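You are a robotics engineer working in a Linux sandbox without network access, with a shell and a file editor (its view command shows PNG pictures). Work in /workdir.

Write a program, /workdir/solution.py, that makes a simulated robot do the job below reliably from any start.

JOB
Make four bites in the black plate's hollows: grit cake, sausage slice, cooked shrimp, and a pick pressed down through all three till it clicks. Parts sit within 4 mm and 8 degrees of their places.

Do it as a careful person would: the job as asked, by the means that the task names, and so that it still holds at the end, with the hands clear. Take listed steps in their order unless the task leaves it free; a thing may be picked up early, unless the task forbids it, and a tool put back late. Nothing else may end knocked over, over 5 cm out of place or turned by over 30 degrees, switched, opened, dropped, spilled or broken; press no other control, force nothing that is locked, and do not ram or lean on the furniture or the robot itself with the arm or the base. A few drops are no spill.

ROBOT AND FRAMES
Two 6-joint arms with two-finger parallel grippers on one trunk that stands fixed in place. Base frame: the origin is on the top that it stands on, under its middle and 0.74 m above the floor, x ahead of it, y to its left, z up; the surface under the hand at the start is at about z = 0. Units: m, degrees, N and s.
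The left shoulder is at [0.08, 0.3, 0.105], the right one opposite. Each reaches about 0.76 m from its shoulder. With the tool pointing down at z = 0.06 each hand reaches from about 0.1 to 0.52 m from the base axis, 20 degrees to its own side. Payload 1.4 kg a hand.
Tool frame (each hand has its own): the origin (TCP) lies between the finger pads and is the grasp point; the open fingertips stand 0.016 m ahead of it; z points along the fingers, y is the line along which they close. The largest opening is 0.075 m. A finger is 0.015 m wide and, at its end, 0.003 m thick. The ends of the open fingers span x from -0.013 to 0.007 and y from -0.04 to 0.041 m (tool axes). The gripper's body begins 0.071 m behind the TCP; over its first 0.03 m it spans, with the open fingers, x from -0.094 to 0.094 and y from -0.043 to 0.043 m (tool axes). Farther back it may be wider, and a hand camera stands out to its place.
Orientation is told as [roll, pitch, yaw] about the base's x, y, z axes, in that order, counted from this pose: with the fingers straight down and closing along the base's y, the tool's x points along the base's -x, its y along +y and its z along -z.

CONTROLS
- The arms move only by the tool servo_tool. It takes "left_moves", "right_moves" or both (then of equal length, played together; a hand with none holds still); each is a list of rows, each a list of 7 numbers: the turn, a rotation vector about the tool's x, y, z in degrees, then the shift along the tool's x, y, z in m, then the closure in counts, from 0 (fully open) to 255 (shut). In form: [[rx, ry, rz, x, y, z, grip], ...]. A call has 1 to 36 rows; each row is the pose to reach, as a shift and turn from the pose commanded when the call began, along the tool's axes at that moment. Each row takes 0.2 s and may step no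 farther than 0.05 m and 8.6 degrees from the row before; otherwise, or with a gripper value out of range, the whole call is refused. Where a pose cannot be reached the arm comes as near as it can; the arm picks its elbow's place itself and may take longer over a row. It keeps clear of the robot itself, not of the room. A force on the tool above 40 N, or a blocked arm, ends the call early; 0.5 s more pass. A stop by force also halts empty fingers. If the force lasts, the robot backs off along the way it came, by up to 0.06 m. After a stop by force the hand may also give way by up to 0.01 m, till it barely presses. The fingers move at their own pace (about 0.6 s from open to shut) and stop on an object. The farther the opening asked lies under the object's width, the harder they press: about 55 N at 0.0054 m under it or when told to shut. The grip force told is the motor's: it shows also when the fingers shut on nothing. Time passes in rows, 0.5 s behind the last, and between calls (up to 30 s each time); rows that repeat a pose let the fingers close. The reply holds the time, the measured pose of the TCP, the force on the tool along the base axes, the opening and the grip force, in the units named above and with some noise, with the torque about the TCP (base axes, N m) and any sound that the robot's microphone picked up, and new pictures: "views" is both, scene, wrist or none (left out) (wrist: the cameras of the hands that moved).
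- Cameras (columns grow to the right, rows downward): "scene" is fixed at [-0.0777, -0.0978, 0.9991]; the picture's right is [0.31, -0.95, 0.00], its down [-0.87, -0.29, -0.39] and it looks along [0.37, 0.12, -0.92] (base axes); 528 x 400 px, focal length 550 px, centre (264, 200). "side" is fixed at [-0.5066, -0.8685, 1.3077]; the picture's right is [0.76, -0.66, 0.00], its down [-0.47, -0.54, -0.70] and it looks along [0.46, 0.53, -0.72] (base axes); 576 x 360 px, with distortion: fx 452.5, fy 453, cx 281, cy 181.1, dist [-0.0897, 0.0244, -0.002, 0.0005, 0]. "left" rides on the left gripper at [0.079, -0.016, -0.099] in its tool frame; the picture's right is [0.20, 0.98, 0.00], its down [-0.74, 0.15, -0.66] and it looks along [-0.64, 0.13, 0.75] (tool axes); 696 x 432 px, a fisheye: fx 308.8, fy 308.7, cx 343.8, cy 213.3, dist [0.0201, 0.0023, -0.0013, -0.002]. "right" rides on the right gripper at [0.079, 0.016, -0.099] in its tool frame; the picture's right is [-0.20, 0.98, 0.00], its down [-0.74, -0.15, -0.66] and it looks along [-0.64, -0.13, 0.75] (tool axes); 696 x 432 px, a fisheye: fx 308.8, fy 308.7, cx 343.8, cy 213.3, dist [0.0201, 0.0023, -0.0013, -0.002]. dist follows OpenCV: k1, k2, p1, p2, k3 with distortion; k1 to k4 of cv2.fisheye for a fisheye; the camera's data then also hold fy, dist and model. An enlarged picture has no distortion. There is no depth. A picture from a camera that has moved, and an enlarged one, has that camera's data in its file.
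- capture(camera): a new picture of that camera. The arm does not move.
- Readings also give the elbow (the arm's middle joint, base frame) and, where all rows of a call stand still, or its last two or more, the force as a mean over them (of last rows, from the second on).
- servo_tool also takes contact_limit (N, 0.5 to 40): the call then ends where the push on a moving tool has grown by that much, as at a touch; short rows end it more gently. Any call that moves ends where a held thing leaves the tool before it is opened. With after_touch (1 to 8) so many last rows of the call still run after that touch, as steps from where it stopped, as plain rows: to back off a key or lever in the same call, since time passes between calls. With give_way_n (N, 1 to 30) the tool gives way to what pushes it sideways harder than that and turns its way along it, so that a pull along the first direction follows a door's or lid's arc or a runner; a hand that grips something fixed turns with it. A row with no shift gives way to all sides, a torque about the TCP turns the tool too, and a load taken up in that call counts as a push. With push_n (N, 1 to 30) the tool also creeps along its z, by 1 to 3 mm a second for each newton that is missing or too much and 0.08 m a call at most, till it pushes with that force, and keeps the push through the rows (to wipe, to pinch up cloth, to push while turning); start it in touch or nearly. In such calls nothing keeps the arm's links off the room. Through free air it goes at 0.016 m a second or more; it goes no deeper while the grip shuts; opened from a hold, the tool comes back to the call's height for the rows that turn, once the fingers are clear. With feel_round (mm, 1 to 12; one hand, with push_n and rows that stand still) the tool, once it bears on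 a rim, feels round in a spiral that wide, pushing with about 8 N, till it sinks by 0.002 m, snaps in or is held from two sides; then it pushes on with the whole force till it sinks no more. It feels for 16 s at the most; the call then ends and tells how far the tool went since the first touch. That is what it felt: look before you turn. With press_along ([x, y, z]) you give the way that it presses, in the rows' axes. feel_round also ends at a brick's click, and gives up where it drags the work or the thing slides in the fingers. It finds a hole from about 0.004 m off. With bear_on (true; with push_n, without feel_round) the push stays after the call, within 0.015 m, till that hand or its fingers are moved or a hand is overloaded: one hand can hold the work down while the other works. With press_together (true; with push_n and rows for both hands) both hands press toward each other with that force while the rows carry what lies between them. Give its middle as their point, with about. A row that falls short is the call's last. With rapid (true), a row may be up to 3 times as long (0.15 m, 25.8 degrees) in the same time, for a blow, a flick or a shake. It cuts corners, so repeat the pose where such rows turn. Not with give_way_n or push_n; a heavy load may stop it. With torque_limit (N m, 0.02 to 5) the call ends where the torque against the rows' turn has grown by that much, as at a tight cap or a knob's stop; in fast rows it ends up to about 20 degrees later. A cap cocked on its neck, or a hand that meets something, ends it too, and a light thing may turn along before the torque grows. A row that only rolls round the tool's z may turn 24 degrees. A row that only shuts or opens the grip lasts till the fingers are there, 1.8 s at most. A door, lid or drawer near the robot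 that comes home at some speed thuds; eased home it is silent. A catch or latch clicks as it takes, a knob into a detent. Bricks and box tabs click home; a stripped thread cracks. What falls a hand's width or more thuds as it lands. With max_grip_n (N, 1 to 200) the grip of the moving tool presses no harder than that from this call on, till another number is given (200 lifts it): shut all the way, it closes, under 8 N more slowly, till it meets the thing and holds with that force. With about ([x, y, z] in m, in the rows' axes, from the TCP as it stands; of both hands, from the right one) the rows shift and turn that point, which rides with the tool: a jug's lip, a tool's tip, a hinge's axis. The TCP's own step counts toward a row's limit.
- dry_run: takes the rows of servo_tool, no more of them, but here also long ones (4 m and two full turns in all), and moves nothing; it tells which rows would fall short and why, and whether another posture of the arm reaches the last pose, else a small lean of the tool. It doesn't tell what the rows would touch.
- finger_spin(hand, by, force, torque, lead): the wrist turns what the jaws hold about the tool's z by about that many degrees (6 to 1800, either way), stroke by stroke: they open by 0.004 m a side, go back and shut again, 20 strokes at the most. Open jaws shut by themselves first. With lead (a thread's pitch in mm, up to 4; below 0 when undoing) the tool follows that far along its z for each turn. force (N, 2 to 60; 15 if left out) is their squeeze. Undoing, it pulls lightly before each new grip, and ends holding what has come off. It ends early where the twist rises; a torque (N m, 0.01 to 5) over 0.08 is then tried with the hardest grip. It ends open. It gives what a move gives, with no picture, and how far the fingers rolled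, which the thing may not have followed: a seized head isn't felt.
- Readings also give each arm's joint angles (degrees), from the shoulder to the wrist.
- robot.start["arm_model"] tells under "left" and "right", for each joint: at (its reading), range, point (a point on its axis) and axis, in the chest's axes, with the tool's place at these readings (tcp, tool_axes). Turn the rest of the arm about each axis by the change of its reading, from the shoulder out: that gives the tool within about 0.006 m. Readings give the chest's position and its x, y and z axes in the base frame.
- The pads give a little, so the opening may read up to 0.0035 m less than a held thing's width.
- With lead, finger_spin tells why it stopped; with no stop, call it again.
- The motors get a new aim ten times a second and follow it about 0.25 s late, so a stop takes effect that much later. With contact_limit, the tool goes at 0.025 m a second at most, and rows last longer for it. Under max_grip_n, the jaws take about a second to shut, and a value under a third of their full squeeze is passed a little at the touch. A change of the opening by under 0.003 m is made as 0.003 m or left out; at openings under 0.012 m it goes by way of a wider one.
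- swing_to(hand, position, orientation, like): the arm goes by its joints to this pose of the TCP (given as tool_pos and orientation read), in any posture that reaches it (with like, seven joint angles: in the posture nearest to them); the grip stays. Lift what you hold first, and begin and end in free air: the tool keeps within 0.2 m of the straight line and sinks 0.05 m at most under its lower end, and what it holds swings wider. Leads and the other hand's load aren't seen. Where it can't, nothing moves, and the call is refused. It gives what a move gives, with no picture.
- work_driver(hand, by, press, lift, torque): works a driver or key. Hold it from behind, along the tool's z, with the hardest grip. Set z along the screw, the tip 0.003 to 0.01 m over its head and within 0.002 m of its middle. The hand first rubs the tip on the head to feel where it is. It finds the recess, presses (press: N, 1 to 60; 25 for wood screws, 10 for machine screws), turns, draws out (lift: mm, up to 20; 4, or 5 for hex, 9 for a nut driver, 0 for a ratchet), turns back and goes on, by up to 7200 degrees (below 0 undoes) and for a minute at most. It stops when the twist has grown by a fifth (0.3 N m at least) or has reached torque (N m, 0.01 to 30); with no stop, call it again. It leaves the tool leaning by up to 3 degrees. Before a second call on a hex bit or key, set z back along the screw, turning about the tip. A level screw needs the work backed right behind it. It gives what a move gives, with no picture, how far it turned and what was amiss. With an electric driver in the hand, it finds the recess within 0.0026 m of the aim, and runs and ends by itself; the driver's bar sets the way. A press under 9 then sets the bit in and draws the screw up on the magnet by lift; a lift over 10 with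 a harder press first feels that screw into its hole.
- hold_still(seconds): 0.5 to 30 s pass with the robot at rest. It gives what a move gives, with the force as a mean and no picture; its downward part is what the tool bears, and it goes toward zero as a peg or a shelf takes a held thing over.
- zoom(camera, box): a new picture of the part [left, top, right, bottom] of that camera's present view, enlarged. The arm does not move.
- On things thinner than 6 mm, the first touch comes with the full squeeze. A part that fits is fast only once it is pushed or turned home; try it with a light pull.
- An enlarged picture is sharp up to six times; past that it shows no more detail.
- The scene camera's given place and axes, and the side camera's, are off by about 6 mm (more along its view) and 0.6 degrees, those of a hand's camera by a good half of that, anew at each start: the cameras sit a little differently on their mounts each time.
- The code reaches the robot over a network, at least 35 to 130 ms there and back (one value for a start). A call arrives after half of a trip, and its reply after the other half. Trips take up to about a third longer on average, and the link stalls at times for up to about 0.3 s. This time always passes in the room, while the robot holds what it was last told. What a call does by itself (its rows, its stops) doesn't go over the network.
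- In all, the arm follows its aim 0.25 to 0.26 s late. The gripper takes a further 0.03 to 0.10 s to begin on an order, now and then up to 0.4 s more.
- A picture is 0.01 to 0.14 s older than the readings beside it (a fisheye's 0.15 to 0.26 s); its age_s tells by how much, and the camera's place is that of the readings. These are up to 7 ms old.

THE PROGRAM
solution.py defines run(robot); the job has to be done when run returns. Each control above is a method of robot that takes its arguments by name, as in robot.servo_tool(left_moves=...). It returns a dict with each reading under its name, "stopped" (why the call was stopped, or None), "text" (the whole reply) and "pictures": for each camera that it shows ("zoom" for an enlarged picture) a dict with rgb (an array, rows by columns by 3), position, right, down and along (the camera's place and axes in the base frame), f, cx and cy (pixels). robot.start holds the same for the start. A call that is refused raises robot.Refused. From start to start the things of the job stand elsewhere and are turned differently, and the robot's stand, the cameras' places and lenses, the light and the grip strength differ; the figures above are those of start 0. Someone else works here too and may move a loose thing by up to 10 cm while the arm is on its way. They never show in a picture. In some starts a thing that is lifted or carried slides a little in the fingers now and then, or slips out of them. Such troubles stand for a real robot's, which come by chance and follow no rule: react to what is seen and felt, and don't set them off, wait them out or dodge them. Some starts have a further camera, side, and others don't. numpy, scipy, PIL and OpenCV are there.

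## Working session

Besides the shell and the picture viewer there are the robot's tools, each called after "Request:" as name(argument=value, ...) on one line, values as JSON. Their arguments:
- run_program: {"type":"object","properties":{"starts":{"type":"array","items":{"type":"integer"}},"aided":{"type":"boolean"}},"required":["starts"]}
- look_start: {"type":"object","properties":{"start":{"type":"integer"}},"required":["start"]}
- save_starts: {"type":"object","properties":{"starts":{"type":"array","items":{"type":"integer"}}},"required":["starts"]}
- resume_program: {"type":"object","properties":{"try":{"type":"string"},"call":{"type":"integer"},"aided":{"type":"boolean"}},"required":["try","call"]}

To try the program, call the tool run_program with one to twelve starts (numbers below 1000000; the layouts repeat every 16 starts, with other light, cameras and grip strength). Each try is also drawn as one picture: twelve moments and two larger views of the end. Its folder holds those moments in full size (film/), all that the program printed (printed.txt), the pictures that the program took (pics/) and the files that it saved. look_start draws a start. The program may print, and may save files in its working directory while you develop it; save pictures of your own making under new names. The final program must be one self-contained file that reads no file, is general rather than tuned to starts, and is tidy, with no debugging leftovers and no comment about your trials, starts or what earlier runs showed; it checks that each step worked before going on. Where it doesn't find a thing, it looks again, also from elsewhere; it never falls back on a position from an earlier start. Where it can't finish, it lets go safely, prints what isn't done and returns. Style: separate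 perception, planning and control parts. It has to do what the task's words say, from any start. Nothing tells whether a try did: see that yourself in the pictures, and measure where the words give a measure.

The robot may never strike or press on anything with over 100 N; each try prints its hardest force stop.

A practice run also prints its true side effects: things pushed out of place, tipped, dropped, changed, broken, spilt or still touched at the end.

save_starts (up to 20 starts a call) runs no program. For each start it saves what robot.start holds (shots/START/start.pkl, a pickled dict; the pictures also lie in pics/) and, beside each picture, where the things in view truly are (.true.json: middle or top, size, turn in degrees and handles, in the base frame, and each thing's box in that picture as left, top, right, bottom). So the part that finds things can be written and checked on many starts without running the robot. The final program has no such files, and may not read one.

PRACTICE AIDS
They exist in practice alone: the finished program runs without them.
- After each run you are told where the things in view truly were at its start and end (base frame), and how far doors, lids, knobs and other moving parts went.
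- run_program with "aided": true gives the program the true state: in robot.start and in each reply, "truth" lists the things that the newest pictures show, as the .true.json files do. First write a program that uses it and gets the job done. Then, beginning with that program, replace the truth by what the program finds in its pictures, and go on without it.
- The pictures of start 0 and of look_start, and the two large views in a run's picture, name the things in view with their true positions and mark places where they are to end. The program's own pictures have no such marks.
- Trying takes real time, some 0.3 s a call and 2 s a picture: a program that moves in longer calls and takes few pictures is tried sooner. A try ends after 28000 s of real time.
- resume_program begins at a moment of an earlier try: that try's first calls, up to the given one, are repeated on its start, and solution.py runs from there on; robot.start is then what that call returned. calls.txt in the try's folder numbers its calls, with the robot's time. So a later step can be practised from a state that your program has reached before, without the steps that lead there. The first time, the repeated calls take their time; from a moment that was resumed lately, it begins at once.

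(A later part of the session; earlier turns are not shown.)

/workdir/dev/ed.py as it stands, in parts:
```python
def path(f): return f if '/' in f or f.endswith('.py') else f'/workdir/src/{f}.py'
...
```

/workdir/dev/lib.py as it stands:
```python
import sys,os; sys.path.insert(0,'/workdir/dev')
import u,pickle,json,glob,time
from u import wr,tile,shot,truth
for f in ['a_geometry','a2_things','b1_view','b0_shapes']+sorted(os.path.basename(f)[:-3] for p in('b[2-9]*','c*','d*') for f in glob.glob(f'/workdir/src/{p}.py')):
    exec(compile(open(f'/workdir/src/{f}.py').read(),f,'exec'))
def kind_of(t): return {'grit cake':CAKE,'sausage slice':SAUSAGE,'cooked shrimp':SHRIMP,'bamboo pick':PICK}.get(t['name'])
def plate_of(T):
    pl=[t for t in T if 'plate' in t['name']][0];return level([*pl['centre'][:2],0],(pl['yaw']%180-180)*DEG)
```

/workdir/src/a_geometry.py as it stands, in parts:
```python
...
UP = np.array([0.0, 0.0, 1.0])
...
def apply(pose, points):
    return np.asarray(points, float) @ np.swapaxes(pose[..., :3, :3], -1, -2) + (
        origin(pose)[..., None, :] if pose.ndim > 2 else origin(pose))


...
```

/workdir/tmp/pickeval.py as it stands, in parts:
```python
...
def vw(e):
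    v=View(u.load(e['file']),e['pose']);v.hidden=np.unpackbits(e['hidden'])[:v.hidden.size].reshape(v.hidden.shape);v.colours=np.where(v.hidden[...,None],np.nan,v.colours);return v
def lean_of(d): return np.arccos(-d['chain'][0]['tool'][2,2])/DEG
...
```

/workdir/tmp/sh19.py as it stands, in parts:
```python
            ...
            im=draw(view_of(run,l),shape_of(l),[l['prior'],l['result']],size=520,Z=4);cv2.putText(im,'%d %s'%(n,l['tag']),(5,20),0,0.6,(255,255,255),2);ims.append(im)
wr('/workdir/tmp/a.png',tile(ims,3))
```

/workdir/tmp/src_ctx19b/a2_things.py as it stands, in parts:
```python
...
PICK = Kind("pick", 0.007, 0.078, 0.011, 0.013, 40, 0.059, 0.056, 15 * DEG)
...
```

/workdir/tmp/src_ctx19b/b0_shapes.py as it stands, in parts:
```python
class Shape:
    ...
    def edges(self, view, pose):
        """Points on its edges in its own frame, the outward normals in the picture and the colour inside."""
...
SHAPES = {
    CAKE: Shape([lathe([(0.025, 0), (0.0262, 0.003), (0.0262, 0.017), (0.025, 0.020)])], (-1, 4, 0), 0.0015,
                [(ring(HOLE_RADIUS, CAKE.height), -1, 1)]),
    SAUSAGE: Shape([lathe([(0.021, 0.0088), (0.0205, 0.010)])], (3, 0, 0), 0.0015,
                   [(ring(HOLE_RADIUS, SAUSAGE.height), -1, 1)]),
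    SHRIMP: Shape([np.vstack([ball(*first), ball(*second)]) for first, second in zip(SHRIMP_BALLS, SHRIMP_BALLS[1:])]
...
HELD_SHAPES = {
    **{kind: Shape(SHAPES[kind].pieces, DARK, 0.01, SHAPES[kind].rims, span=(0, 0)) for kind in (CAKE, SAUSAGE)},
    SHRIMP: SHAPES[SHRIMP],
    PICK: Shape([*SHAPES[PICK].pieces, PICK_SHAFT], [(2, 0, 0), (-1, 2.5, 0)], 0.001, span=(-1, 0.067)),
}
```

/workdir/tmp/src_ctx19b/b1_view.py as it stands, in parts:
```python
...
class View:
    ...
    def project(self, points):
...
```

```bash
cd /workdir && cat src/c4_moves.py src/d1_arm.py
```

```text
# The hand leans about the line along which it closes; in tight spots that line is canted a little as well.
LEANS, CANTS = DEG * np.transpose([(lean, 0) for lean in (-41, -35, -28, -20, -10, 0, 7, 15, 22, 29, 35, 40, 44, 48)]
                                  + [(lean, cant) for lean in (-35, 39, 44) for cant in (-6, 6)])
SPINS = np.arange(0, 360, 5) * DEG
SHRIMP_PINCH = 65 * DEG  # the line along which it is closed on best
PLAY_TO_TAKE, PLAY_TO_LEAVE = 0.0145, 0.01  # of the open fingers
MOST_DROP = 0.0025  # how high over its place a part may be let go
NO_WAY = 100.0

# An arm takes a part with the tool at grip, in the part's frame; it goes to a hollow, or first to a spot on the table.
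Move = namedtuple("Move", "cost arm part grip hollow spot")


@functools.cache
def grips(kind):
    """The tool's poses on a part, for each lean and spin."""
    leaning = turn(np.outer(CANTS, [1, 0, 0])) @ turn(np.outer(-LEANS, [0, 1, 0]))
    axes = turn(np.outer(SPINS, UP)) @ leaning[:, None] @ FINGERS_DOWN
    lowest = (axes @ (FINGER * [1, 0, 1] - PAD_POINT).T)[..., 2, :].min(-1) - abs(CANTS[:, None]) * kind.width / 4
    pads = np.multiply.outer(kind.clearance - lowest, UP) + SHRIMP_MIDDLE * (kind is SHRIMP)
    return frame(pads - axes @ PAD_POINT, axes)


@functools.cache
def grip_costs(kind):
    costs = ((LEANS[:, None] - kind.lean) / (30 * DEG)) ** 2 + (CANTS[:, None] / (4 * DEG)) ** 2 + 0 * SPINS
    if kind is PICK:
        costs[(CANTS != 0) | (LEANS > 36 * DEG)] = np.inf
    if kind is SHRIMP:
        askew = abs(wrap(2 * (SPINS + 90 * DEG - SHRIMP_PINCH))) / 2
        costs += np.where(askew < 26 * DEG, (askew / (25 * DEG)) ** 2, np.inf)
    return costs


def hover(tool, kind):
    """Above this pose of the tool, so far on that the camera sees past a held part. A steep hand stays back."""
    ahead = unit(np.cross(tool[..., :3, 1], UP))
    lean = np.sum(ahead * tool[..., :3, 2], -1, keepdims=True)
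    height = kind.lift - np.interp(lean, [0.5, 1], [0, 0.03])
    return shifted(tool, height * UP + np.interp(lean, [-1, 0.2, 0.5, 1], [0.072, 0, 0, -0.08]) * ahead)


def posture_costs(space, tools, kind, play, leeway=0.0):
    """What it costs to have the hand at these poses and above them: nearness to things and to the arm's limits."""
    total = 0
    for poses, leeway in ((tools, leeway), (hover(tools, kind), 2 * DEG)):
        angles = space.kinematics.solve(poses).reshape(-1, 6)
        room, cost = space.rate(angles, kind.width + play)
        ease = np.minimum(space.kinematics.margin(angles) + leeway, 0.6 * np.nan_to_num(angles[:, 2] - 5 * DEG))
        cost += np.clip(1 - ease / (15 * DEG), 0, None) ** 2 + 0.5 * angles[:, 4] ** 2 + 0.02 * angles[:, 5] ** 2
        for other in space.shunned:
            nearness = np.sum((angles - other) ** 2, 1)
            cost += 1 / (1 + nearness / (15 * DEG) ** 2) + 3 * np.exp(-nearness / (7 * DEG) ** 2)
        total = total + np.where((room > space.least_room) & (ease > 5 * DEG), cost, np.inf)
    return total.reshape(tools.shape[:-2])


def best_grip(kind, taking, leaving):
    """The cheapest grip that serves at both ends, and its cost. A round part may be left at any spin."""
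    costs = grip_costs(kind) + taking + (leaving if kind is SHRIMP else leaving.min(1, keepdims=True))
    return min(costs.min(), NO_WAY), grips(kind)[np.unravel_index(costs.argmin(), costs.shape)]


def choose_move(world, arms, parts, lacking, hollows, busy):
    """The next of these parts for one of these hollows, chosen so that all the lacking ones can be served."""
    kind, strays = parts[0].kind, [part for part in parts if world.on_plate(part)]
    moves = {}
    for arm in arms:
        space = world.space(arm.kinematics, *strays[:1])
        leaving = [posture_costs(space, world.goal(kind, hollow) @ grips(kind), kind, PLAY_TO_LEAVE)
                   for hollow in lacking]
        for row, part in enumerate(parts):
            taking = posture_costs(world.space(arm.kinematics, part), part.pose @ grips(kind), kind, PLAY_TO_TAKE)
            for column, hollow in enumerate(lacking):
                cost, grip = best_grip(kind, taking, leaving[column])
                if (row, column) not in moves or cost < moves[row, column].cost:
                    moves[row, column] = Move(cost, arm, part, grip, hollow, None)
    costs = np.array([moves[pair].cost for pair in sorted(moves)]).reshape(len(parts), len(lacking))
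    paired = [moves[pair] for pair in zip(*linear_sum_assignment(costs))]
    return min((move for move in paired if move.hollow in hollows), default=None,
               key=lambda move: move.cost + (move.arm is not busy))


def choose_relay(world, arms, part, hollow):
    """The best move to a free spot from which the part can go on to its hollow."""
    kind, best = part.kind, Move(NO_WAY, None, part, None, None, None)
    spaces = [world.space(arm.kinematics, part) for arm in arms]

    def tables(pose, play):
        return [posture_costs(space, pose @ grips(kind), kind, play) for space in spaces]

    taking, leaving = tables(part.pose, PLAY_TO_TAKE), tables(world.goal(kind, hollow), PLAY_TO_LEAVE)
    for spot in world.spots * (kind is not PICK) + [origin(part.pose)] * (not world.on_plate(part)):
        between = tables(level(spot), PLAY_TO_TAKE)
        for steps in range(0, len(SPINS), 4 if kind is SHRIMP else len(SPINS)):
            turned = np.roll(between, -steps, axis=2)
            onward = min(best_grip(kind, *ends)[0] for ends in zip(turned, leaving))
            for arm, *ends in zip(arms, taking, turned):
                cost, grip = best_grip(kind, *ends)
                if cost + onward < best.cost:
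                    best = Move(cost + onward, arm, part, grip, None, level(spot, SPINS[steps]))
    return best


def choose_release(space, kind, goal, in_hand):
    """The spin of the goal that suits the arm best, if the part is round, and its cost."""
    spins = level([0, 0, 0], SPINS[:1] if kind is SHRIMP else SPINS)
    costs = posture_costs(space, shifted(goal, MOST_DROP * UP) @ spins @ inverse(in_hand), kind, PLAY_TO_LEAVE, 2 * DEG)
    return spins[costs.argmin()], costs.min()


def load_balls(kind, in_hand):
    """Balls that stand in for a held part."""
    radius = min(kind.radius, kind.height / 2)
    heights = np.linspace(radius, kind.height - radius, int(np.ceil(kind.height / radius / 2)))
    centres = np.unique(np.vstack([ring(kind.radius - radius, height, 8) for height in heights]), axis=0)
    return [[*centre, radius, 0.012] for centre in apply(in_hand, centres)]


def calibration_postures(space, plate, count=7):
    """Postures, as unlike each other as may be, from which the hand's camera sees much of the plate."""
    kinematics, chance = space.kinematics, np.random.default_rng(0)
    along, distance, lean, side, spin = chance.uniform(
        [-0.12, 0.08, -10 * DEG, -20 * DEG, -90 * DEG], [0.12, 0.16, 30 * DEG, 20 * DEG, 90 * DEG], (400, 5)).T
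    points = apply(plate, np.outer(along, [1, 0, 0]) + PLATE_SIZE[2] * UP)
    azimuth = np.arctan2(*(points - kinematics.base).T[1::-1])
    leaning = Rotation.from_euler("ZYX", np.column_stack([azimuth, -lean, side])).as_matrix()
    axes = leaning @ turn(np.outer(spin, UP)) @ FINGERS_DOWN
    postures = kinematics.solve(frame(points - distance[:, None] * axes[:, :, 2], axes))
    postures = postures[(space.rate(postures, FULL_OPENING)[0] > 1) & (postures[:, 2] > 25 * DEG)]
    if len(postures) < count:
        return postures
    scaled = postures / postures.std(0)
    chosen = [np.linalg.norm(scaled - scaled.mean(0), axis=1).argmin()]
    while len(chosen) < count:
        chosen.append(np.linalg.norm(scaled[:, None] - scaled[chosen], axis=2).min(1).argmax())
    return postures[sorted(chosen, key=lambda index: postures[index, 5])]


# ========================================================================================= control

BACKLASH = np.array([0.16, 0.04, 0.01, 0.03, 0.07, 0.04]) * DEG
FRICTION_LAG = np.array([0.24, 0.53, 0.55, 0.55, 0.48, 0.38]) * DEG + BACKLASH
STIFFNESS = np.array([80, 80, 80, 10, 10, 10])  # of the motors, in N m per radian
BENDING = SAG / 7  # that the readings do not show, per N m
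RUN_UPS = np.array(list(itertools.product(*[[-1.9, -1.2, -0.7, 0.7, 1.2, 1.9]] * 5, [0.8]))) * DEG
HELD_UP = 0.005  # a tool that stays so far over its aim rests on something
ROW_SHIFT, ROW_TURN, MOST_ROWS = 0.04, 7 * DEG, 36
SHUT = 255
GRIP_STEP = 0.003  # the least that the opening can change by
RUN_IN = 0.0013  # from so much wider than firm food, one step holds it without a dent
FOOD_STIFFNESS = 2200  # in N/m
LEAST_HOLD, LIGHT_TOUCH, FIRM_GRIP, NO_LIMIT = 0.5, 0.9, 1.7, 200  # in N
HAND_BOX = [194, 4, 494, 304]  # the part of a hand's picture with the fingertips and what lies under them


class Setback(Exception):
    """A step did not go as planned; a fresh look may mend it."""


class NoWay(Setback):
    """A move could not be made, but nothing has been upset; another choice may do."""


def closure_for(opening):
    return int(np.clip(np.round((1 - opening / FULL_OPENING) * SHUT), 0, SHUT))


class Arm:
    """Moves one arm by its joints, making up for their friction."""

    def __init__(self, robot, name):
        self.robot, self.name = robot, name
        self.kinematics = Kinematics(robot.start["arm_model"][name], robot.start["chest position"])
        self.way = np.zeros(6)  # that each joint last moved
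        self.snapped = self.calibrated = False
        self.note(robot.start)
        self.mount = inverse(self.kinematics.forward(self.angles)) @ camera_pose(robot.start["pictures"][name])
        self.aim = None
        self.closure, self.limit = 0, NO_LIMIT
        self.lag = np.array([-FRICTION_LAG, FRICTION_LAG])

    def note(self, reply):
        axes = Rotation.from_euler("xyz", reply[f"{self.name}_orientation"], degrees=True).as_matrix() @ FINGERS_DOWN
        self.angles = self.kinematics.inverse(frame(reply[f"{self.name}_tool_pos"], axes)) - BACKLASH * self.way
        self.opening = reply[f"{self.name}_opening"]
        self.squeeze = reply[f"{self.name}_grasp_force"]
        self.snapped |= any(sound in str(reply.get("heard")) for sound in ("snap", "click"))

    @property
    def tool(self):
        return self.kinematics.tool(self.angles)

    def take_aim(self):
        """Rows count from the commanded pose, which is unknown at the start and after a stop of either arm."""
        angles = np.clip(self.angles, self.kinematics.low + 2 * DEG, self.kinematics.high - 2 * DEG)
        pose = self.kinematics.forward(angles)
        orientation = Rotation.from_matrix(pose[:3, :3] @ FINGERS_DOWN).as_euler("xyz", degrees=True).tolist()
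        try:
            self.note(self.robot.swing_to(hand=self.name, position=origin(pose).tolist(), orientation=orientation))
        except self.robot.Refused:
            self.note(self.robot.hold_still(seconds=0.5))
        self.aim = angles

    def rows(self, aims):
        steps = inverse(self.kinematics.forward(self.aim)) @ self.kinematics.forward(aims)
        poses = np.hstack([unwound(turn_vector(steps)) / DEG, origin(steps)])
        return {f"{self.name}_moves": [[*pose, self.closure] for pose in poses.tolist()]}

    def first_barred(self, postures):
        """The index of the first of these postures that the robot would not let the arm reach, if any."""
        if self.aim is None:
            self.take_aim()
        try:
            short = re.search(r"fall short: row (\d+)", self.robot.dry_run(**self.rows(postures))["text"])
        except self.robot.Refused:
            return 0
        return int(short[1]) - 1 if short else None

    def barred_leg(self, route):
        each = MOST_ROWS // (len(route) - 1)
        index = self.first_barred(np.vstack([np.linspace(*leg, each + 1)[1:] for leg in zip(route, route[1:])]))
        return None if index is None else index // each

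    def may_go(self, tool):
        """Whether the robot lets the arm go to this pose, and a little nearer to its body."""
        out, across = self.kinematics.bearings(self.angles[0])
        postures = self.kinematics.solve(shifted(tool, 0.004 * np.array([across, -across, -out])))
        postures = postures[self.kinematics.margin(postures) > 2 * DEG]
        return len(postures) > 0 and self.first_barred(postures) is None

    def send(self, aims, **options):
        """One row for each posture, and more where the step is too long for one.

        The robot may take a soft part's give for its loss and stop; the move goes on if the part is still felt.
        """
        aims = np.clip([self.aim, *aims], self.kinematics.low + 1.5 * DEG, self.kinematics.high - 1.5 * DEG)
        counts = 1 + (self.effort(aims) / 1.15).astype(int)
        aims = np.vstack([np.linspace(*step, count + 1)[1:] for *step, count in zip(aims, aims[1:], counts)])
        done = len(np.array_split(aims, 1 + (len(aims) - 1) // MOST_ROWS)[0])
        rows, opening, self.aim = self.rows(aims[:done]), self.opening, None
        try:
            reply = self.robot.servo_tool(**rows, **options)
        except self.robot.Refused as refusal:
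            raise Setback(f"the {self.name} arm's move was refused: {refusal}")
        self.note(reply)
        loss = re.search(r"row (\d+).*held thing left", reply["stopped"] or "")
        if loss and self.squeeze > LIGHT_TOUCH and abs(self.opening - opening) < 0.001:
            done = int(loss[1])
            self.take_aim()
        elif reply["stopped"] or "out of reach" in reply["text"]:
            raise Setback(f"the {self.name} arm stopped: {reply['stopped'] or 'out of reach'}")
        else:
            self.aim = aims[done - 1]
        if done < len(aims):
            self.send(aims[done:], **options)

    def effort(self, path):
        """How many rows each step of a path is worth."""
        poses = self.kinematics.forward(path)
        steps = difference(poses[1:], poses[:-1])
        turns = np.maximum(np.linalg.norm(steps[:, 3:], axis=1), abs(np.diff(path, axis=0)).max(1))
        return np.maximum(np.linalg.norm(steps[:, :3], axis=1) / ROW_SHIFT, turns / ROW_TURN)

    def follow(self, path, still=0.12 * DEG):
        """Goes through postures; each joint that moves is led by its lag in that direction."""
        if self.aim is None:
            self.take_aim()
        aims, last = [self.aim], self.angles
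        for angles in path:
            moving = (abs(angles - last) > still) | (np.sign(angles - last) == self.way)
            self.way, last = np.where(moving, np.sign(angles - last), self.way), np.where(moving, angles, last)
            aims.append(np.where(moving, angles + np.where(self.way > 0, self.lag[1], self.lag[0]), aims[-1]))
        self.send(aims[1:] + aims[-1:])

    def travel(self, route):
        """Along straight lines in the joints, gathering and losing speed gently."""
        fine = np.vstack([np.linspace(*leg, 40) for leg in zip([self.angles, *route[1:-1]], route[1:])])
        marks = np.r_[0, np.cumsum(self.effort(fine) + 1e-9)]
        count = int(marks[-1]) + 3
        speeds = np.minimum(np.minimum(np.arange(1, count + 1), np.arange(count, 0, -1)), 3)
        stops = np.cumsum([*speeds, 0, 0]) / speeds.sum() * marks[-1]
        self.follow(np.column_stack([np.interp(stops, marks, column) for column in fine.T]))

    def line(self, tool, step):
        """Postures on the straight way to a pose of the tool."""
        change = difference(tool, self.tool)
        count = 1 + int(max(np.linalg.norm(change[:3]) / step, np.linalg.norm(change[3:]) / (3 * DEG)))
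        path = self.kinematics.solve(nudged(self.tool, np.outer(np.arange(1, count + 1) / count, change)))
        if self.kinematics.margin(path).min() < 0:
            raise Setback(f"the {self.name} arm cannot reach there")
        return path

    def slide(self, tool, step=0.012):
        self.follow(self.line(tool, step))

    def way_up(self, heights, slope):
        """Postures at these heights over the tool and away from the shoulder by slope, as far as the arm can go."""
        way = UP + slope * self.kinematics.bearings(self.angles[0])[0]
        path = self.kinematics.solve(shifted(self.tool, np.outer(heights, way)))
        path = path[np.logical_and.accumulate((self.kinematics.margin(path) > 2 * DEG) & (path[:, 2] > 10 * DEG))]
        return path[:self.first_barred(path)] if len(path) else path

    def rise(self, height):
        """Straight up; outward as well where that leads higher."""
        heights, paths = np.linspace(0, height, 2 + int(height / 0.008))[1:], []
        for slope in (0, 0.5, 1.0):
            paths.append(self.way_up(heights, slope))
            if len(paths[-1]) == len(heights):
                break
        self.follow(max(paths, key=len))

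    def settle(self, tool, point, sideways=0.0007, upright=0.0015, tries=9, rise=0.007):
        """Brings a point of the tool to its place from above with all joints sliding, which repeats well.

        Returns the miss. It asks less as its tries run out, and gives up where the tool is twice held up.
        """
        goal, spot = self.line(tool, 1.0)[-1], frame(point)
        beside = self.kinematics.tool(goal + 1e-5 * np.eye(6))
        motion = difference(beside @ spot, self.kinematics.tool(goal) @ spot).T / 1e-5
        moves = RUN_UPS @ motion[:3].T
        run_up = RUN_UPS[np.argmin(np.linalg.norm(moves[:, :2], axis=1) + 0.3 * abs(moves[:, 2] - rise))]
        weights = 1 / np.array([0.0003] * 3 + [0.3 * DEG] * 3)
        gain = np.linalg.pinv(np.vstack([motion * weights[:, None], np.eye(6) / (0.15 * DEG)]))[:, :6] * weights
        sides, bounds = ((run_up < 0).astype(int), np.arange(6)), np.outer([0, 2.2], -np.sign(run_up) * FRICTION_LAG)
        miss = np.zeros(6)
        for attempt in range(tries):
            lead_in = self.line(self.kinematics.tool(goal + run_up), 0.015)
            self.follow([*lead_in, *(goal + np.outer([1, 0.6, 0.3, 0.1, 0], run_up))])
            earlier, miss = miss, difference(tool @ spot, self.tool @ spot)
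            if miss[2] > -HELD_UP:
                self.lag[sides] = np.clip(self.lag[sides] + 0.5 * gain @ miss, *np.sort(bounds, axis=0))
            near = np.linalg.norm(miss[:2]) < sideways * (1 + (attempt / 5) ** 2) and abs(miss[2]) < upright
            if near or max(miss[2], earlier[2]) < -HELD_UP:
                break
        return miss

    def press(self, tool, forces):
        """Presses straight down from this pose, harder step by step, until something clicks. Tells whether it did."""
        drift = np.zeros(6)
        for force in forces:
            drift[2] = difference(self.tool, tool)[2] - 0.001
            angles = self.kinematics.solve(nudged(tool, drift))
            torques = -force * self.kinematics.jacobian(angles)[2]
            bend, spring = torques * BENDING, torques / STIFFNESS
            aim = angles + bend + spring + np.clip(spring, -FRICTION_LAG, FRICTION_LAG)
            self.send(self.aim + np.outer([1 / 3, 2 / 3, 1, 1, 1], aim - self.aim))
            if self.snapped:
                break
            drift += [0.6, 0.6, 0, 0.4, 0.4, 0.4] * difference(tool, self.kinematics.tool(self.angles - bend))
        self.send(np.linspace(self.aim, self.angles, 4)[1:])
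        return self.snapped

    def snapshot(self):
        return Snapshot(self.robot.zoom(camera=self.name, box=HAND_BOX)["pictures"]["zoom"], self.angles, self.opening)

    def look(self):
        return hand_view(self.snapshot(), self.kinematics, self.mount)

    def set_fingers(self, opening, limit):
        if self.aim is None:
            self.take_aim()
        self.closure, self.limit = closure_for(opening), limit
        self.send([self.aim] * 3, max_grip_n=limit)

    def open(self, opening):
        """A limit on the grip stays until the fingers have let go."""
        if self.closure != closure_for(opening):
            self.set_fingers(opening, self.limit if self.closure == SHUT else NO_LIMIT)

    def let_go(self, width):
        """Fingers that cannot open stick in a hollow; they take hold again and open a little higher up."""
        asked = max(self.opening + 0.002, width) + PLAY_TO_LEAVE
        for _ in range(3):
            self.open(asked)
            if self.opening > asked - GRIP_STEP:
                break
            self.close(self.opening - GRIP_STEP)
            self.rise(0.003)

    def close(self, opening, limit=NO_LIMIT):
        """A stop does no harm here: the squeeze tells what is held."""
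        with contextlib.suppress(Setback):
            self.set_fingers(opening, limit)
        self.squeeze = np.mean([self.squeeze, self.robot.hold_still(seconds=0.5)[f"{self.name}_grasp_force"]])

    def pinch(self, width):
        """A step of the fingers from a touch would dent firm food, so they take a single one from just outside it."""
        self.close(width + RUN_IN)
        if self.squeeze < LIGHT_TOUCH and self.opening > width:
            self.close(self.opening - 0.8 * GRIP_STEP)

    def grasp(self, kind):
        """Closes on a part, and anew from where it was felt while the hold is too light. Tells whether it is held."""
        width = kind.width
        for _ in range(7):
            if kind.force:
                self.close(0, kind.force)
            else:
                self.pinch(width)
            if self.squeeze > FIRM_GRIP or self.opening < 0.75 * kind.width:
                break
            width = self.opening + self.squeeze / FOOD_STIFFNESS
            self.open(width + RUN_IN + 2 * GRIP_STEP)
        return self.holds(kind)

    def holds(self, kind):
        return self.squeeze > LEAST_HOLD and 0.75 < self.opening / kind.width < 1.1
```

```bash
cd /workdir && cat src/c3_world.py; cat tmp/pickset.py tmp/pickeval.py
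```

```text
class World:
    """What is known of the table, in the scene camera's reckoning. The parts of a bite lie in its hollow's frame."""

    def __init__(self, arms):
        self.arms = arms
        self.plate, self.card, self.clutter = None, None, None
        self.loose, self.stands, self.spots = [], [], []
        self.bites = [[] for _ in HOLLOWS]
        self.shunned = {arm: [] for arm in arms}
        self.retakes = Counter()
        self.least_room = LEAST_ROOM

    def site(self, hollow):
        return self.plate @ frame(HOLLOWS[hollow])

    def stack(self, hollow):
        return [Part(part.kind, self.site(hollow) @ part.pose) for part in self.bites[hollow]]

    def placed(self):
        return [part for hollow in range(len(HOLLOWS)) for part in self.stack(hollow)]

    def lacking(self, kind):
        return [hollow for hollow, bite in enumerate(self.bites) if len(bite) <= KINDS.index(kind)]

    def short_of(self, kind):
        return sum(part.kind is kind for part in self.loose) < len(self.lacking(kind))

    def next_step(self):
        """The kind of part that the card asks for next and the hollows that it may go to; None when all is done."""
        for kind, hollows in STEPS:
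            waiting = [hollow for hollow in self.lacking(kind) if hollow in hollows]
            if waiting:
                return kind, waiting
        return None

    def beyond_plate(self, points):
        local = apply(inverse(self.plate), points)
        return rounded_box(local[..., 0], local[..., 1], *PLATE_SIZE[:2] / 2, PLATE_CORNER)

    def on_plate(self, part):
        return self.beyond_plate(origin(part.pose)) < 0.7 * part.kind.radius

    def ground(self, points, kind):
        """The height of what a part of this kind would lie on at these points; minus infinity for the table."""
        spots = frame(points)
        in_hollow = np.min([apart(spots, self.site(hollow)) for hollow in range(len(HOLLOWS))], axis=0) < HOLLOW_RADIUS
        plate_top = origin(self.plate)[2] + np.where(in_hollow, CAKE.seat, PLATE_SIZE[2])
        heights = np.where(self.beyond_plate(points) < 0, plate_top, -np.inf)
        for part in self.placed() + self.loose:
            if KINDS.index(part.kind) < KINDS.index(kind):
                over = apart(spots, part.pose) < part.kind.radius
                heights[over] = np.maximum(heights[over], origin(part.pose)[2] + part.kind.height)
        return heights

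    def laid(self, part, eye):
        """The pose of a part that was seen from eye, moved along that line of sight until it lies on something."""
        kind, top = part.kind, apply(part.pose, part.kind.height * UP)
        underside = np.vstack([ring(share * kind.radius, 0, 24) for share in (0.3, 0.6, 0.92)])

        def at(height, slope=(0, 0)):
            place = top + (top - eye) * (height + kind.height - top[2]) / (top - eye)[2]
            return frame(place, turn([slope[1], -slope[0], 0])) @ level(-kind.height * UP, heading(part.pose))

        for height in np.arange(0.045, 0.002, -0.001):
            ground = self.ground(origin(at(height)) + underside, kind)
            if ground.max() >= height:
                bounds = [(-0.7, 0.7), (-0.7, 0.7), (0, None)]
                *slope, middle = linprog(UP, -(underside + UP), -ground.clip(0), bounds=bounds).x
                if middle >= height:
                    return at(min(middle, height + 0.001), slope)
        return at(np.clip(origin(part.pose)[2], -0.001, TRAY_FLOOR + 0.001))

    def strays(self):
        """The loose parts on the plate, topmost first."""
        return sorted(filter(self.on_plate, self.loose), key=lambda part: -origin(part.pose)[2])

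    def move_plate(self, pose):
        for part in self.strays():
            part.pose = pose @ inverse(self.plate) @ part.pose
        self.plate = pose

    def accept(self, part, hollow):
        """A loose part that sits well becomes the top of that bite. Tells whether it did."""
        if not self.sits_well(part, hollow):
            return False
        self.loose.remove(part)
        self.bites[hollow].append(Part(part.kind, inverse(self.site(hollow)) @ part.pose))
        return True

    def sits_well(self, part, hollow):
        """Whether a part lies safely within the job's limits, and so that a pick will pass. Each retake eases this."""
        goal, more = self.goal(part.kind, hollow), min(self.retakes[part.kind, hollow], 3)
        if part.kind in (CAKE, PICK):
            return apart(part.pose, goal) < 0.0027 + 0.0004 * more
        turned = abs(wrap(heading(part.pose) - heading(goal))) * (part.kind is SHRIMP)
        return (apart(part.pose, goal) < 0.002 + 0.0005 * more and turned < (5 + 0.7 * more) * DEG
                and apart(part.pose, self.site(hollow)) < 0.0032 + 0.0002 * more)

    def goal(self, kind, hollow):
        """A cake goes to the hollow's middle, every other part over the holes beneath it."""
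        holes = [origin(part.pose) for part in self.bites[hollow][:2]] or [UP]
        return self.site(hollow) @ level([*np.mean(holes, axis=0)[:2], kind.seat], SHRIMP_TURN)

    def prisms(self, but=None, slack=0.003):
        """All things on the table but one, those that are less well known taken as wider by slack."""
        card = self.card @ frame(axes=turn([0, CARD_LEAN, 0])) @ frame([0.1, 0, 0])
        prisms = [block(card, 0.2 + 2 * slack, CARD_WIDTH + 2 * slack, CARD_LENGTH),
                  block(self.card @ frame([WALL_BEHIND_CARD + 0.5, 0, 0]), 1, 3, 1),
                  block(self.plate, *PLATE_SIZE, PLATE_CORNER), *self.stands]
        prisms += [post(part.pose, part.kind.radius + slack, part.kind.height)
                   for part in self.loose if part is not but]
        return prisms + [post(part.pose, part.kind.radius, part.kind.height) for part in self.placed()]

    def in_sight(self, part, eye):
        """Whether nothing of the parked robot stands between eye and a part."""
        return prism_distance(robot_prisms(self.arms), np.linspace(origin(part.pose), eye, 50)).min() > 0.04

    def behind_card(self, part, eye):
        """Whether the line of sight meets the recipe card, whose drawings look like parts."""
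        return prism_distance(self.prisms(slack=0)[:1], np.linspace(origin(part.pose), eye, 50)).min() < 0

    def space(self, kinematics, but=None, slack=0.003):
        things, body = self.prisms(but, slack), robot_prisms(self.arms, kinematics)
        return Space(kinematics, things, body, self.clutter, self.shunned[kinematics], self.least_room)

    def map_table(self, tops):
        """Notes the holder and tray, the clutter and the free spots from top views, the newest first."""
        bare = tops[0].bare()
        self.stands = [stand for stand in self.stands
                       if not sample(np.uint8(bare), TopView.cells(origin(stand.pose)[None]), 0)]
        for part in self.loose:
            foot = level(origin(part.pose) * [1, 1, 0])
            is_new = all(apart(foot, stand.pose) > 0.01 for stand in self.stands)
            if is_new and part.kind in STANDS and not self.on_plate(part):
                self.stands.append(post(foot, *STANDS[part.kind]))
        distance = prism_distance(self.prisms() + robot_prisms(self.arms), tops[0].points)
        ever_bare, ever_seen = np.any([(top.bare(), top.seen) for top in tops], axis=0)
        clear = np.uint8((distance < 0.045) | ever_bare | ~ever_seen)
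        outside, inside = (cv2.distanceTransform(mask, cv2.DIST_L2, 5) for mask in (clear, 1 - clear))
        self.clutter = np.minimum(outside - inside, 1000) * TopView.STEP
        free = np.minimum(cv2.distanceTransform(np.uint8(bare), cv2.DIST_L2, 5) * TopView.STEP, distance)
        between_arms = (abs(tops[0].points[..., 1]) < 0.3) & (abs(tops[0].points[..., 0] - 0.25) < 0.2)
        self.spots = [origin(pose) for pose, _ in tops[0].peaks([free * between_arms], 0.04, 0.07)]
# collects, for each pick carried to the plate: sighting, first held view, view over the plate, truth
import sys; sys.path.insert(0,"/workdir/dev")
from show import *
out=[]
for run in sorted(glob.glob('/workdir/runs/0[678]*_*')):
    b=run.split('/')[-1][:3]
    if b<'069' or not os.path.exists(run+'/log.pkl'): continue
    L=pickle.load(open(run+'/log.pkl','rb'))
    calls=open(run+'/calls.txt').read().split('\n');zo=[int(c.split()[0]) for c in calls if c.endswith('zoom')]
    fs=sorted(glob.glob(f'{run}/pics/*_zoom.png'),key=lambda f:int(os.path.basename(f).split('_')[0]))
    if len(fs)!=len(zo): continue
    F=dict(zip(zo,fs));sight=None;chain=[]
    for i,l in enumerate(L):
        if l.get('kind')!='pick': continue
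        if l['tag']=='part': sight=l;chain=[]
        elif l['tag']=='held' and l['n'] in F:
            chain.append(l)
            if i+1<len(L) and L[i+1]['tag']=='plate' and L[i+1]['n']==l['n'] and l['truth']:
                T=l['truth'];pl=[t for t in T if 'plate' in t['name']]
                C=[t for t in T if 'pick' in t['name'] and t['foot_top_z'][0]>0.03]
                if not pl or not C or sight['n'] not in F: continue
                P=L[i+1]['result'];P=level(origin(P),heading(P))
                centre=apply(P@inverse(plate_of(T)),C[0]['centre'])
                pack=lambda e:dict({k:v for k,v in e.items() if k!='truth'},file=F[e['n']])
                out.append(dict(run=run.split('/')[-1],n=l['n'],sight=pack(sight),chain=[pack(e) for e in chain],centre=centre,foot=C[0]['foot_top_z'][0]+origin(P)[2],tilt=C[0].get('tilt') or 0))
pickle.dump(out,open('/workdir/tmp/pickset.pkl','wb'));print(len(out))
print(C[0])
import sys; sys.path.insert(0,"/workdir/dev")
from lib import *
np.set_printoptions(suppress=True,precision=1,linewidth=200)
D=pickle.load(open('/workdir/tmp/pickset.pkl','rb'))
def vw(e):
    v=View(u.load(e['file']),e['pose']);v.hidden=np.unpackbits(e['hidden'])[:v.hidden.size].reshape(v.hidden.shape);v.colours=np.where(v.hidden[...,None],np.nan,v.colours);return v
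def lean_of(d): return np.arccos(-d['chain'][0]['tool'][2,2])/DEG
def err(d,pose):
    e=d['chain'][-1];c=apply(pose,0.039*UP);los=origin(pose)-origin(e['pose']);a=unit(los*[1,1,0]);s=np.cross(UP,a)
    x=(c-d['centre'])*1e3
    return np.array([x@a,x@s,(origin(pose)[2]-d['foot'])*1e3,np.arccos(pose[2,2])/DEG,d['tilt']])
def report(E):
    E=np.array(E);Ls=np.array([lean_of(d) for d in D]);first=np.array([len(d['chain'])==2 for d in D])
    for lo,hi in((0,19),(19,26),(26,32),(32,50)):
        m=(Ls>=lo)&(Ls<hi)&first;e=E[m]
        print('lean',lo,hi,m.sum(),'mean',e.mean(0),'sd',e.std(0),'max along',np.sort(abs(e[:,0]))[-4:])
    m=~first;e=E[m];print('later',m.sum(),'mean',e.mean(0),'sd',e.std(0),'max along',np.sort(abs(e[:,0]))[-4:])
if __name__=='__main__':
    E=[err(d,d['chain'][-1]['result']) for d in D];report(E)
    for d,e in zip(D,E):
        if lean_of(d)>32 or abs(e[0])>2.5:
            c=d['chain'][0];print(d['run'],d['n'],len(d['chain']),'lean %.0f'%lean_of(d),e,'first d',difference(inverse(c['tool'])@c['result'],inverse(c['tool'])@c['prior'])*([1e3]*3+[1/DEG]*3),'sight z %.1f'%(origin(d['sight']['result'])[2]*1e3))
```

```bash
cd /workdir && python tmp/pickeval.py 2>&1 | tail -50; cat src/b3_fit.py
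```

```text
lean 0 19 193 mean [ 0.   0.2 -0.1  0.7  0.7] sd [0.7 0.5 0.6 0.5 0.6] max along [1.7 1.8 1.9 2.3]
lean 19 26 42 mean [-0.4 -0.1  0.5  0.7  0.7] sd [0.6 0.4 0.6 0.6 0.7] max along [1.4 1.6 1.8 1.8]
lean 26 32 29 mean [-0.2  0.   0.5  0.4  0.4] sd [0.9 0.5 0.5 0.2 0.6] max along [1.5 1.5 1.5 1.7]
lean 32 50 22 mean [-0.2 -0.1  0.8  0.6  0.9] sd [2.1 0.5 0.9 0.3 0.9] max along [1.7 1.8 5.1 7.4]
later 13 mean [-0.7  0.3  1.   1.3  2. ] sd [1.7 0.5 0.8 1.6 3.5] max along [1.2 1.5 4.  4.5]
069_start39 251 2 lean 35 [-1.8 -0.2  0.7  1.   1. ] first d [ 2.6 -0.3 -2.1 -0.   3.1  0. ] sight z 5.2
069_start42 347 2 lean 36 [-1.3  0.4  1.1  0.3  0. ] first d [ 2.3  0.1 -2.  -0.5  2.9  0.4] sight z 5.8
069_start47 312 2 lean 35 [0.5 0.  0.6 0.8 1. ] first d [ 2.8 -0.2 -2.4 -0.1  3.4  0. ] sight z 5.3
070_start55 303 2 lean 35 [-0.9  0.8  1.6  1.2  1. ] first d [ 0.2  0.2 -0.7 -0.4  0.7  0.3] sight z 5.6
070_start58 256 2 lean 36 [-0.7  0.3  1.2  0.3  0. ] first d [ 1.9 -0.3 -2.1 -0.1  2.6  0.1] sight z 5.6
070_start63 371 2 lean 35 [-0.9 -0.4  0.8  0.7  1. ] first d [ 1.8 -0.6 -2.   0.3  2.5 -0.2] sight z 5.4
073_start71 252 2 lean 35 [-0.8 -0.1  0.8  0.2  1. ] first d [ 1.9 -0.1 -1.6 -0.1  2.4  0.1] sight z 5.3
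073_start79 316 2 lean 35 [ 0.4 -0.8  1.1  0.6  1. ] first d [ 2.9 -0.1 -2.2 -0.2  3.4  0.1] sight z 5.7
076_start87 321 2 lean 35 [-0.8  0.4  1.1  0.1  0. ] first d [ 1.1 -0.4 -2.8 -0.   2.4  0. ] sight z 5.8
076_start87 333 3 lean 35 [-0.4  0.1  1.   1.4  1. ] first d [ 1.1 -0.4 -2.8 -0.   2.4  0. ] sight z 5.8
076_start87 347 4 lean 35 [-0.7  0.3  1.   0.9  1. ] first d [ 1.1 -0.4 -2.8 -0.   2.4  0. ] sight z 5.8
076_start90 304 2 lean 35 [ 0.8 -0.6  0.1  0.7  0. ] first d [ 2.5  0.  -2.6 -0.4  3.1  0.3] sight z 4.8
079_start15 452 2 lean 35 [-0.  -0.7  1.7  0.5  1. ] first d [ 2.8 -0.3 -2.4  0.1  3.4 -0.1] sight z 5.4
079_start31 401 2 lean 35 [ 0.5 -0.4  1.1  0.5  1. ] first d [ 1.1  0.2 -2.4 -0.3  2.3  0.2] sight z 5.6
079_start47 290 2 lean 35 [-0.5 -0.1  0.8  0.2  0. ] first d [ 2.  -0.6 -1.9  0.2  2.6 -0.2] sight z 5.4
081_start15 389 2 lean 35 [-0.2 -0.6  0.4  0.7  1. ] first d [ 2.4 -0.6 -2.2  0.2  3.  -0.2] sight z 5.5
081_start31 338 2 lean 35 [ 0.3 -0.4  0.8  0.3  1. ] first d [ 2.7 -0.3 -2.3 -0.   3.3  0. ] sight z 5.6
081_start95 249 2 lean 35 [ 0.  -0.2  0.3  0.4  0. ] first d [ 2.5  0.  -2.2 -0.2  3.1  0.1] sight z 5.6
082_start202 302 2 lean 35 [-1.7  0.9  1.6  0.2  0. ] first d [ 2.5  0.4 -2.6 -0.4  3.3  0.3] sight z 5.8
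082_start207 354 2 lean 35 [ 0.8 -0.7  0.3  0.4  1. ] first d [ 3.7  0.1 -2.5 -0.3  4.   0.2] sight z 5.7
082_start207 365 3 lean 35 [1.5 0.1 0.6 0.6 1. ] first d [ 3.7  0.1 -2.5 -0.3  4.   0.2] sight z 5.7
084_start215 249 2 lean 35 [-1.6  0.3  1.2  0.5  1. ] first d [ 1.8 -0.4 -1.5  0.2  2.2 -0.1] sight z 5.3
084_start218 263 2 lean 36 [-5.1  0.6  3.2  0.9  4. ] first d [ 0.8  0.1 -4.1 -0.9  3.   0.6] sight z 6.0
084_start218 277 3 lean 36 [-4.5 -0.2  3.   4.1  8. ] first d [ 0.8  0.1 -4.1 -0.9  3.   0.6] sight z 6.0
084_start218 295 4 lean 36 [-4.   0.9  2.7  5.6 12. ] first d [ 0.8  0.1 -4.1 -0.9  3.   0.6] sight z 6.0
084_start218 395 2 lean 35 [ 7.4 -0.  -2.2  1.4  3. ] first d [-1.5  2.1 -4.8 -2.6  1.4  1.8] sight z 4.6
084_start220 322 2 lean 35 [ 1.2 -0.2  0.2  0.3  1. ] first d [-0.8  0.2 -0.3 -0.2 -0.2  0.1] sight z 4.5


# A measured pose, how uncertain it is, and the share of the thing's edges that were met.
Fit = namedtuple("Fit", "pose covariance support")


def find_edges(view, pixels, normals, colours, reach):
    """How far out along each normal the thing's colour ends, and how plainly."""
    smooth = np.clip(reach / 8, 1.0, 2.0)
    offsets = np.arange(-reach - 2.5 * smooth, reach + 2.5 * smooth, 0.5)
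    spots = pixels[:, None] + offsets[:, None] * normals[:, None]
    profiles = np.sum(sample(view.colours, spots) * colours[:, None], -1)
    steps = -gaussian_filter1d(profiles, 2 * smooth, order=1, truncate=2.5) * 6 * smooth
    nearness = np.clip(1 - (offsets / (reach + 1)) ** 2 / 2, 0, 1) * (abs(offsets) <= reach)
    best = np.argmax(np.nan_to_num(steps) * nearness, axis=1)
    each = np.arange(len(best))
    sharp = np.linalg.norm(gaussian_filter1d(sample(view.rgb, spots), 1.6, axis=1, order=1, truncate=2.5), axis=-1)
    close_by = abs(offsets - offsets[best, None]) <= 1.5
    peak = np.argmax(np.nan_to_num(sharp) * close_by, axis=1).clip(1, len(offsets) - 2)
    before, top, after = (sharp[each, peak + index] for index in (-1, 0, 1))
    between = np.clip(0.25 * (after - before) / np.maximum(2 * top - before - after, 1e-6), -0.25, 0.25)
    return offsets[peak] + between, np.nan_to_num(steps[each, best] + 0 * between)


def search(view, shape, pose, reach, turns=(0.0,)):
    """The pose, shifted within its level plane and turned, at which the shape's edges match best; and the match."""
    step = max(reach / 16, 0.001)
    marks = np.arange(-reach, reach + step / 2, step)
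    shifts = np.array([(x, y, 0) for x in marks for y in marks if np.hypot(x, y) <= reach + step / 2])
    gap = max(0.7 * step * view.scale(origin(pose)), 2.0)
    best = -np.inf, pose
    for angle in turns:
        turned = nudged(pose, np.r_[0, 0, 0, angle * UP])
        points, normals, colours = (values[::2] for values in shape.edges(view, turned))
        pixels = view.project(apply(turned, points) + shifts[:, None])
        inner, outer = sample(view.colours, pixels - gap * normals), sample(view.colours, pixels + gap * normals)
        steps = np.sum((inner - outer) * colours, -1)
        matches = np.nansum(np.tanh(1.5 * steps), axis=1) / (np.isfinite(steps).sum(1) + 0.25 * len(points))
        if matches.max() > best[0]:
            best = matches.max(), shifted(turned, shifts[matches.argmax()])
    return best[1], best[0]


def refine(view, shape, pose, doubt, reaches=(10, 6, 4, 3, 3), expected=None):
    """Fits the shape's edges to the picture's; doubt is the covariance of the expected pose."""
    expected, known = pose if expected is None else expected, np.linalg.inv(doubt)
    for reach in reaches:
        points, normals, colours = shape.edges(view, pose)
        pixels = view.project(apply(pose, points))
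        offsets, strengths = find_edges(view, pixels, normals, colours, reach)
        met = strengths > 0.25
        moved = view.project(apply(nudged(pose, 1e-5 * np.eye(6)), points))
        motion = np.sum((moved - pixels) * normals, -1).T[met] / 1e-5
        noise, step = max(reach / 4, 1.0), np.zeros(6)
        for scale in (4, 2, 1, 1, 1):
            trust = 1 / (1 + ((offsets[met] - motion @ step) / (scale * noise)) ** 2) / (2 * noise) ** 2
            information = motion.T @ (motion * trust[:, None]) + known
            step = np.linalg.solve(information, motion.T @ (trust * offsets[met]) + known @ difference(expected, pose))
        pose = nudged(pose, step)
    in_view = np.isfinite(sample(view.colours, pixels[:, None] + [[-5], [5]] * normals[:, None])).all((1, 2))
    agreeing = np.sum(in_view[met] & (abs(offsets[met] - motion @ step) < 2.5))
    return Fit(pose, np.linalg.inv(information), agreeing / (in_view.sum() + min(0.1 * len(points), 12)))


def best_fit(fits):
    return max(fits, key=lambda fit: fit.support)


def spread(sideways, upright, tilt_by, turn_by):
    """A pose's covariance, from lengths and degrees."""
    return np.diag([sideways, sideways, upright, tilt_by * DEG, tilt_by * DEG, turn_by * DEG]) ** 2
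```

```bash
cd /workdir && cat > tmp/pk1.py <<'E'
import sys; sys.path.insert(0,"/workdir/tmp")
from pickeval import *
sel=[d for d in D if d['run'] in('084_start218','084_start215','082_start202')and lean_of(d)>32 and len(d['chain'])==2]
rows=[]
for d in sel:
    ims=[]
    for e,pose in [(d['sight'],d['sight']['result'])]+[(c,c['result']) for c in d['chain']]:
        v=vw(e);im=np.ascontiguousarray(v.rgb.astype(np.uint8)).copy()
        shp=HELD_SHAPES[PICK] if e is not d['sight'] else SHAPES[PICK]
        pts=shp.edges(v,pose)[0];px=v.project(apply(pose,pts))
        for p in px: cv2.circle(im,tuple(int(round(x)) for x in p),1,(0,255,0),-1)
        c=v.project(apply(pose,0.04*UP)).astype(int)
        im=cv2.copyMakeBorder(im,200,200,200,200,cv2.BORDER_CONSTANT)
        ims.append(im[c[1]+200-200:c[1]+200+200,c[0]+200-200:c[0]+200+200])
    rows.append(np.hstack(ims));print(d['run'],d['n'],v.rgb.shape)
cv2.imwrite('/workdir/tmp/a.png',np.vstack(rows)[...,::-1])
E
python tmp/pk1.py
```

```text
082_start202 302 (696, 696, 3)
084_start215 249 (696, 696, 3)
084_start218 263 (696, 696, 3)
084_start218 395 (696, 696, 3)
```

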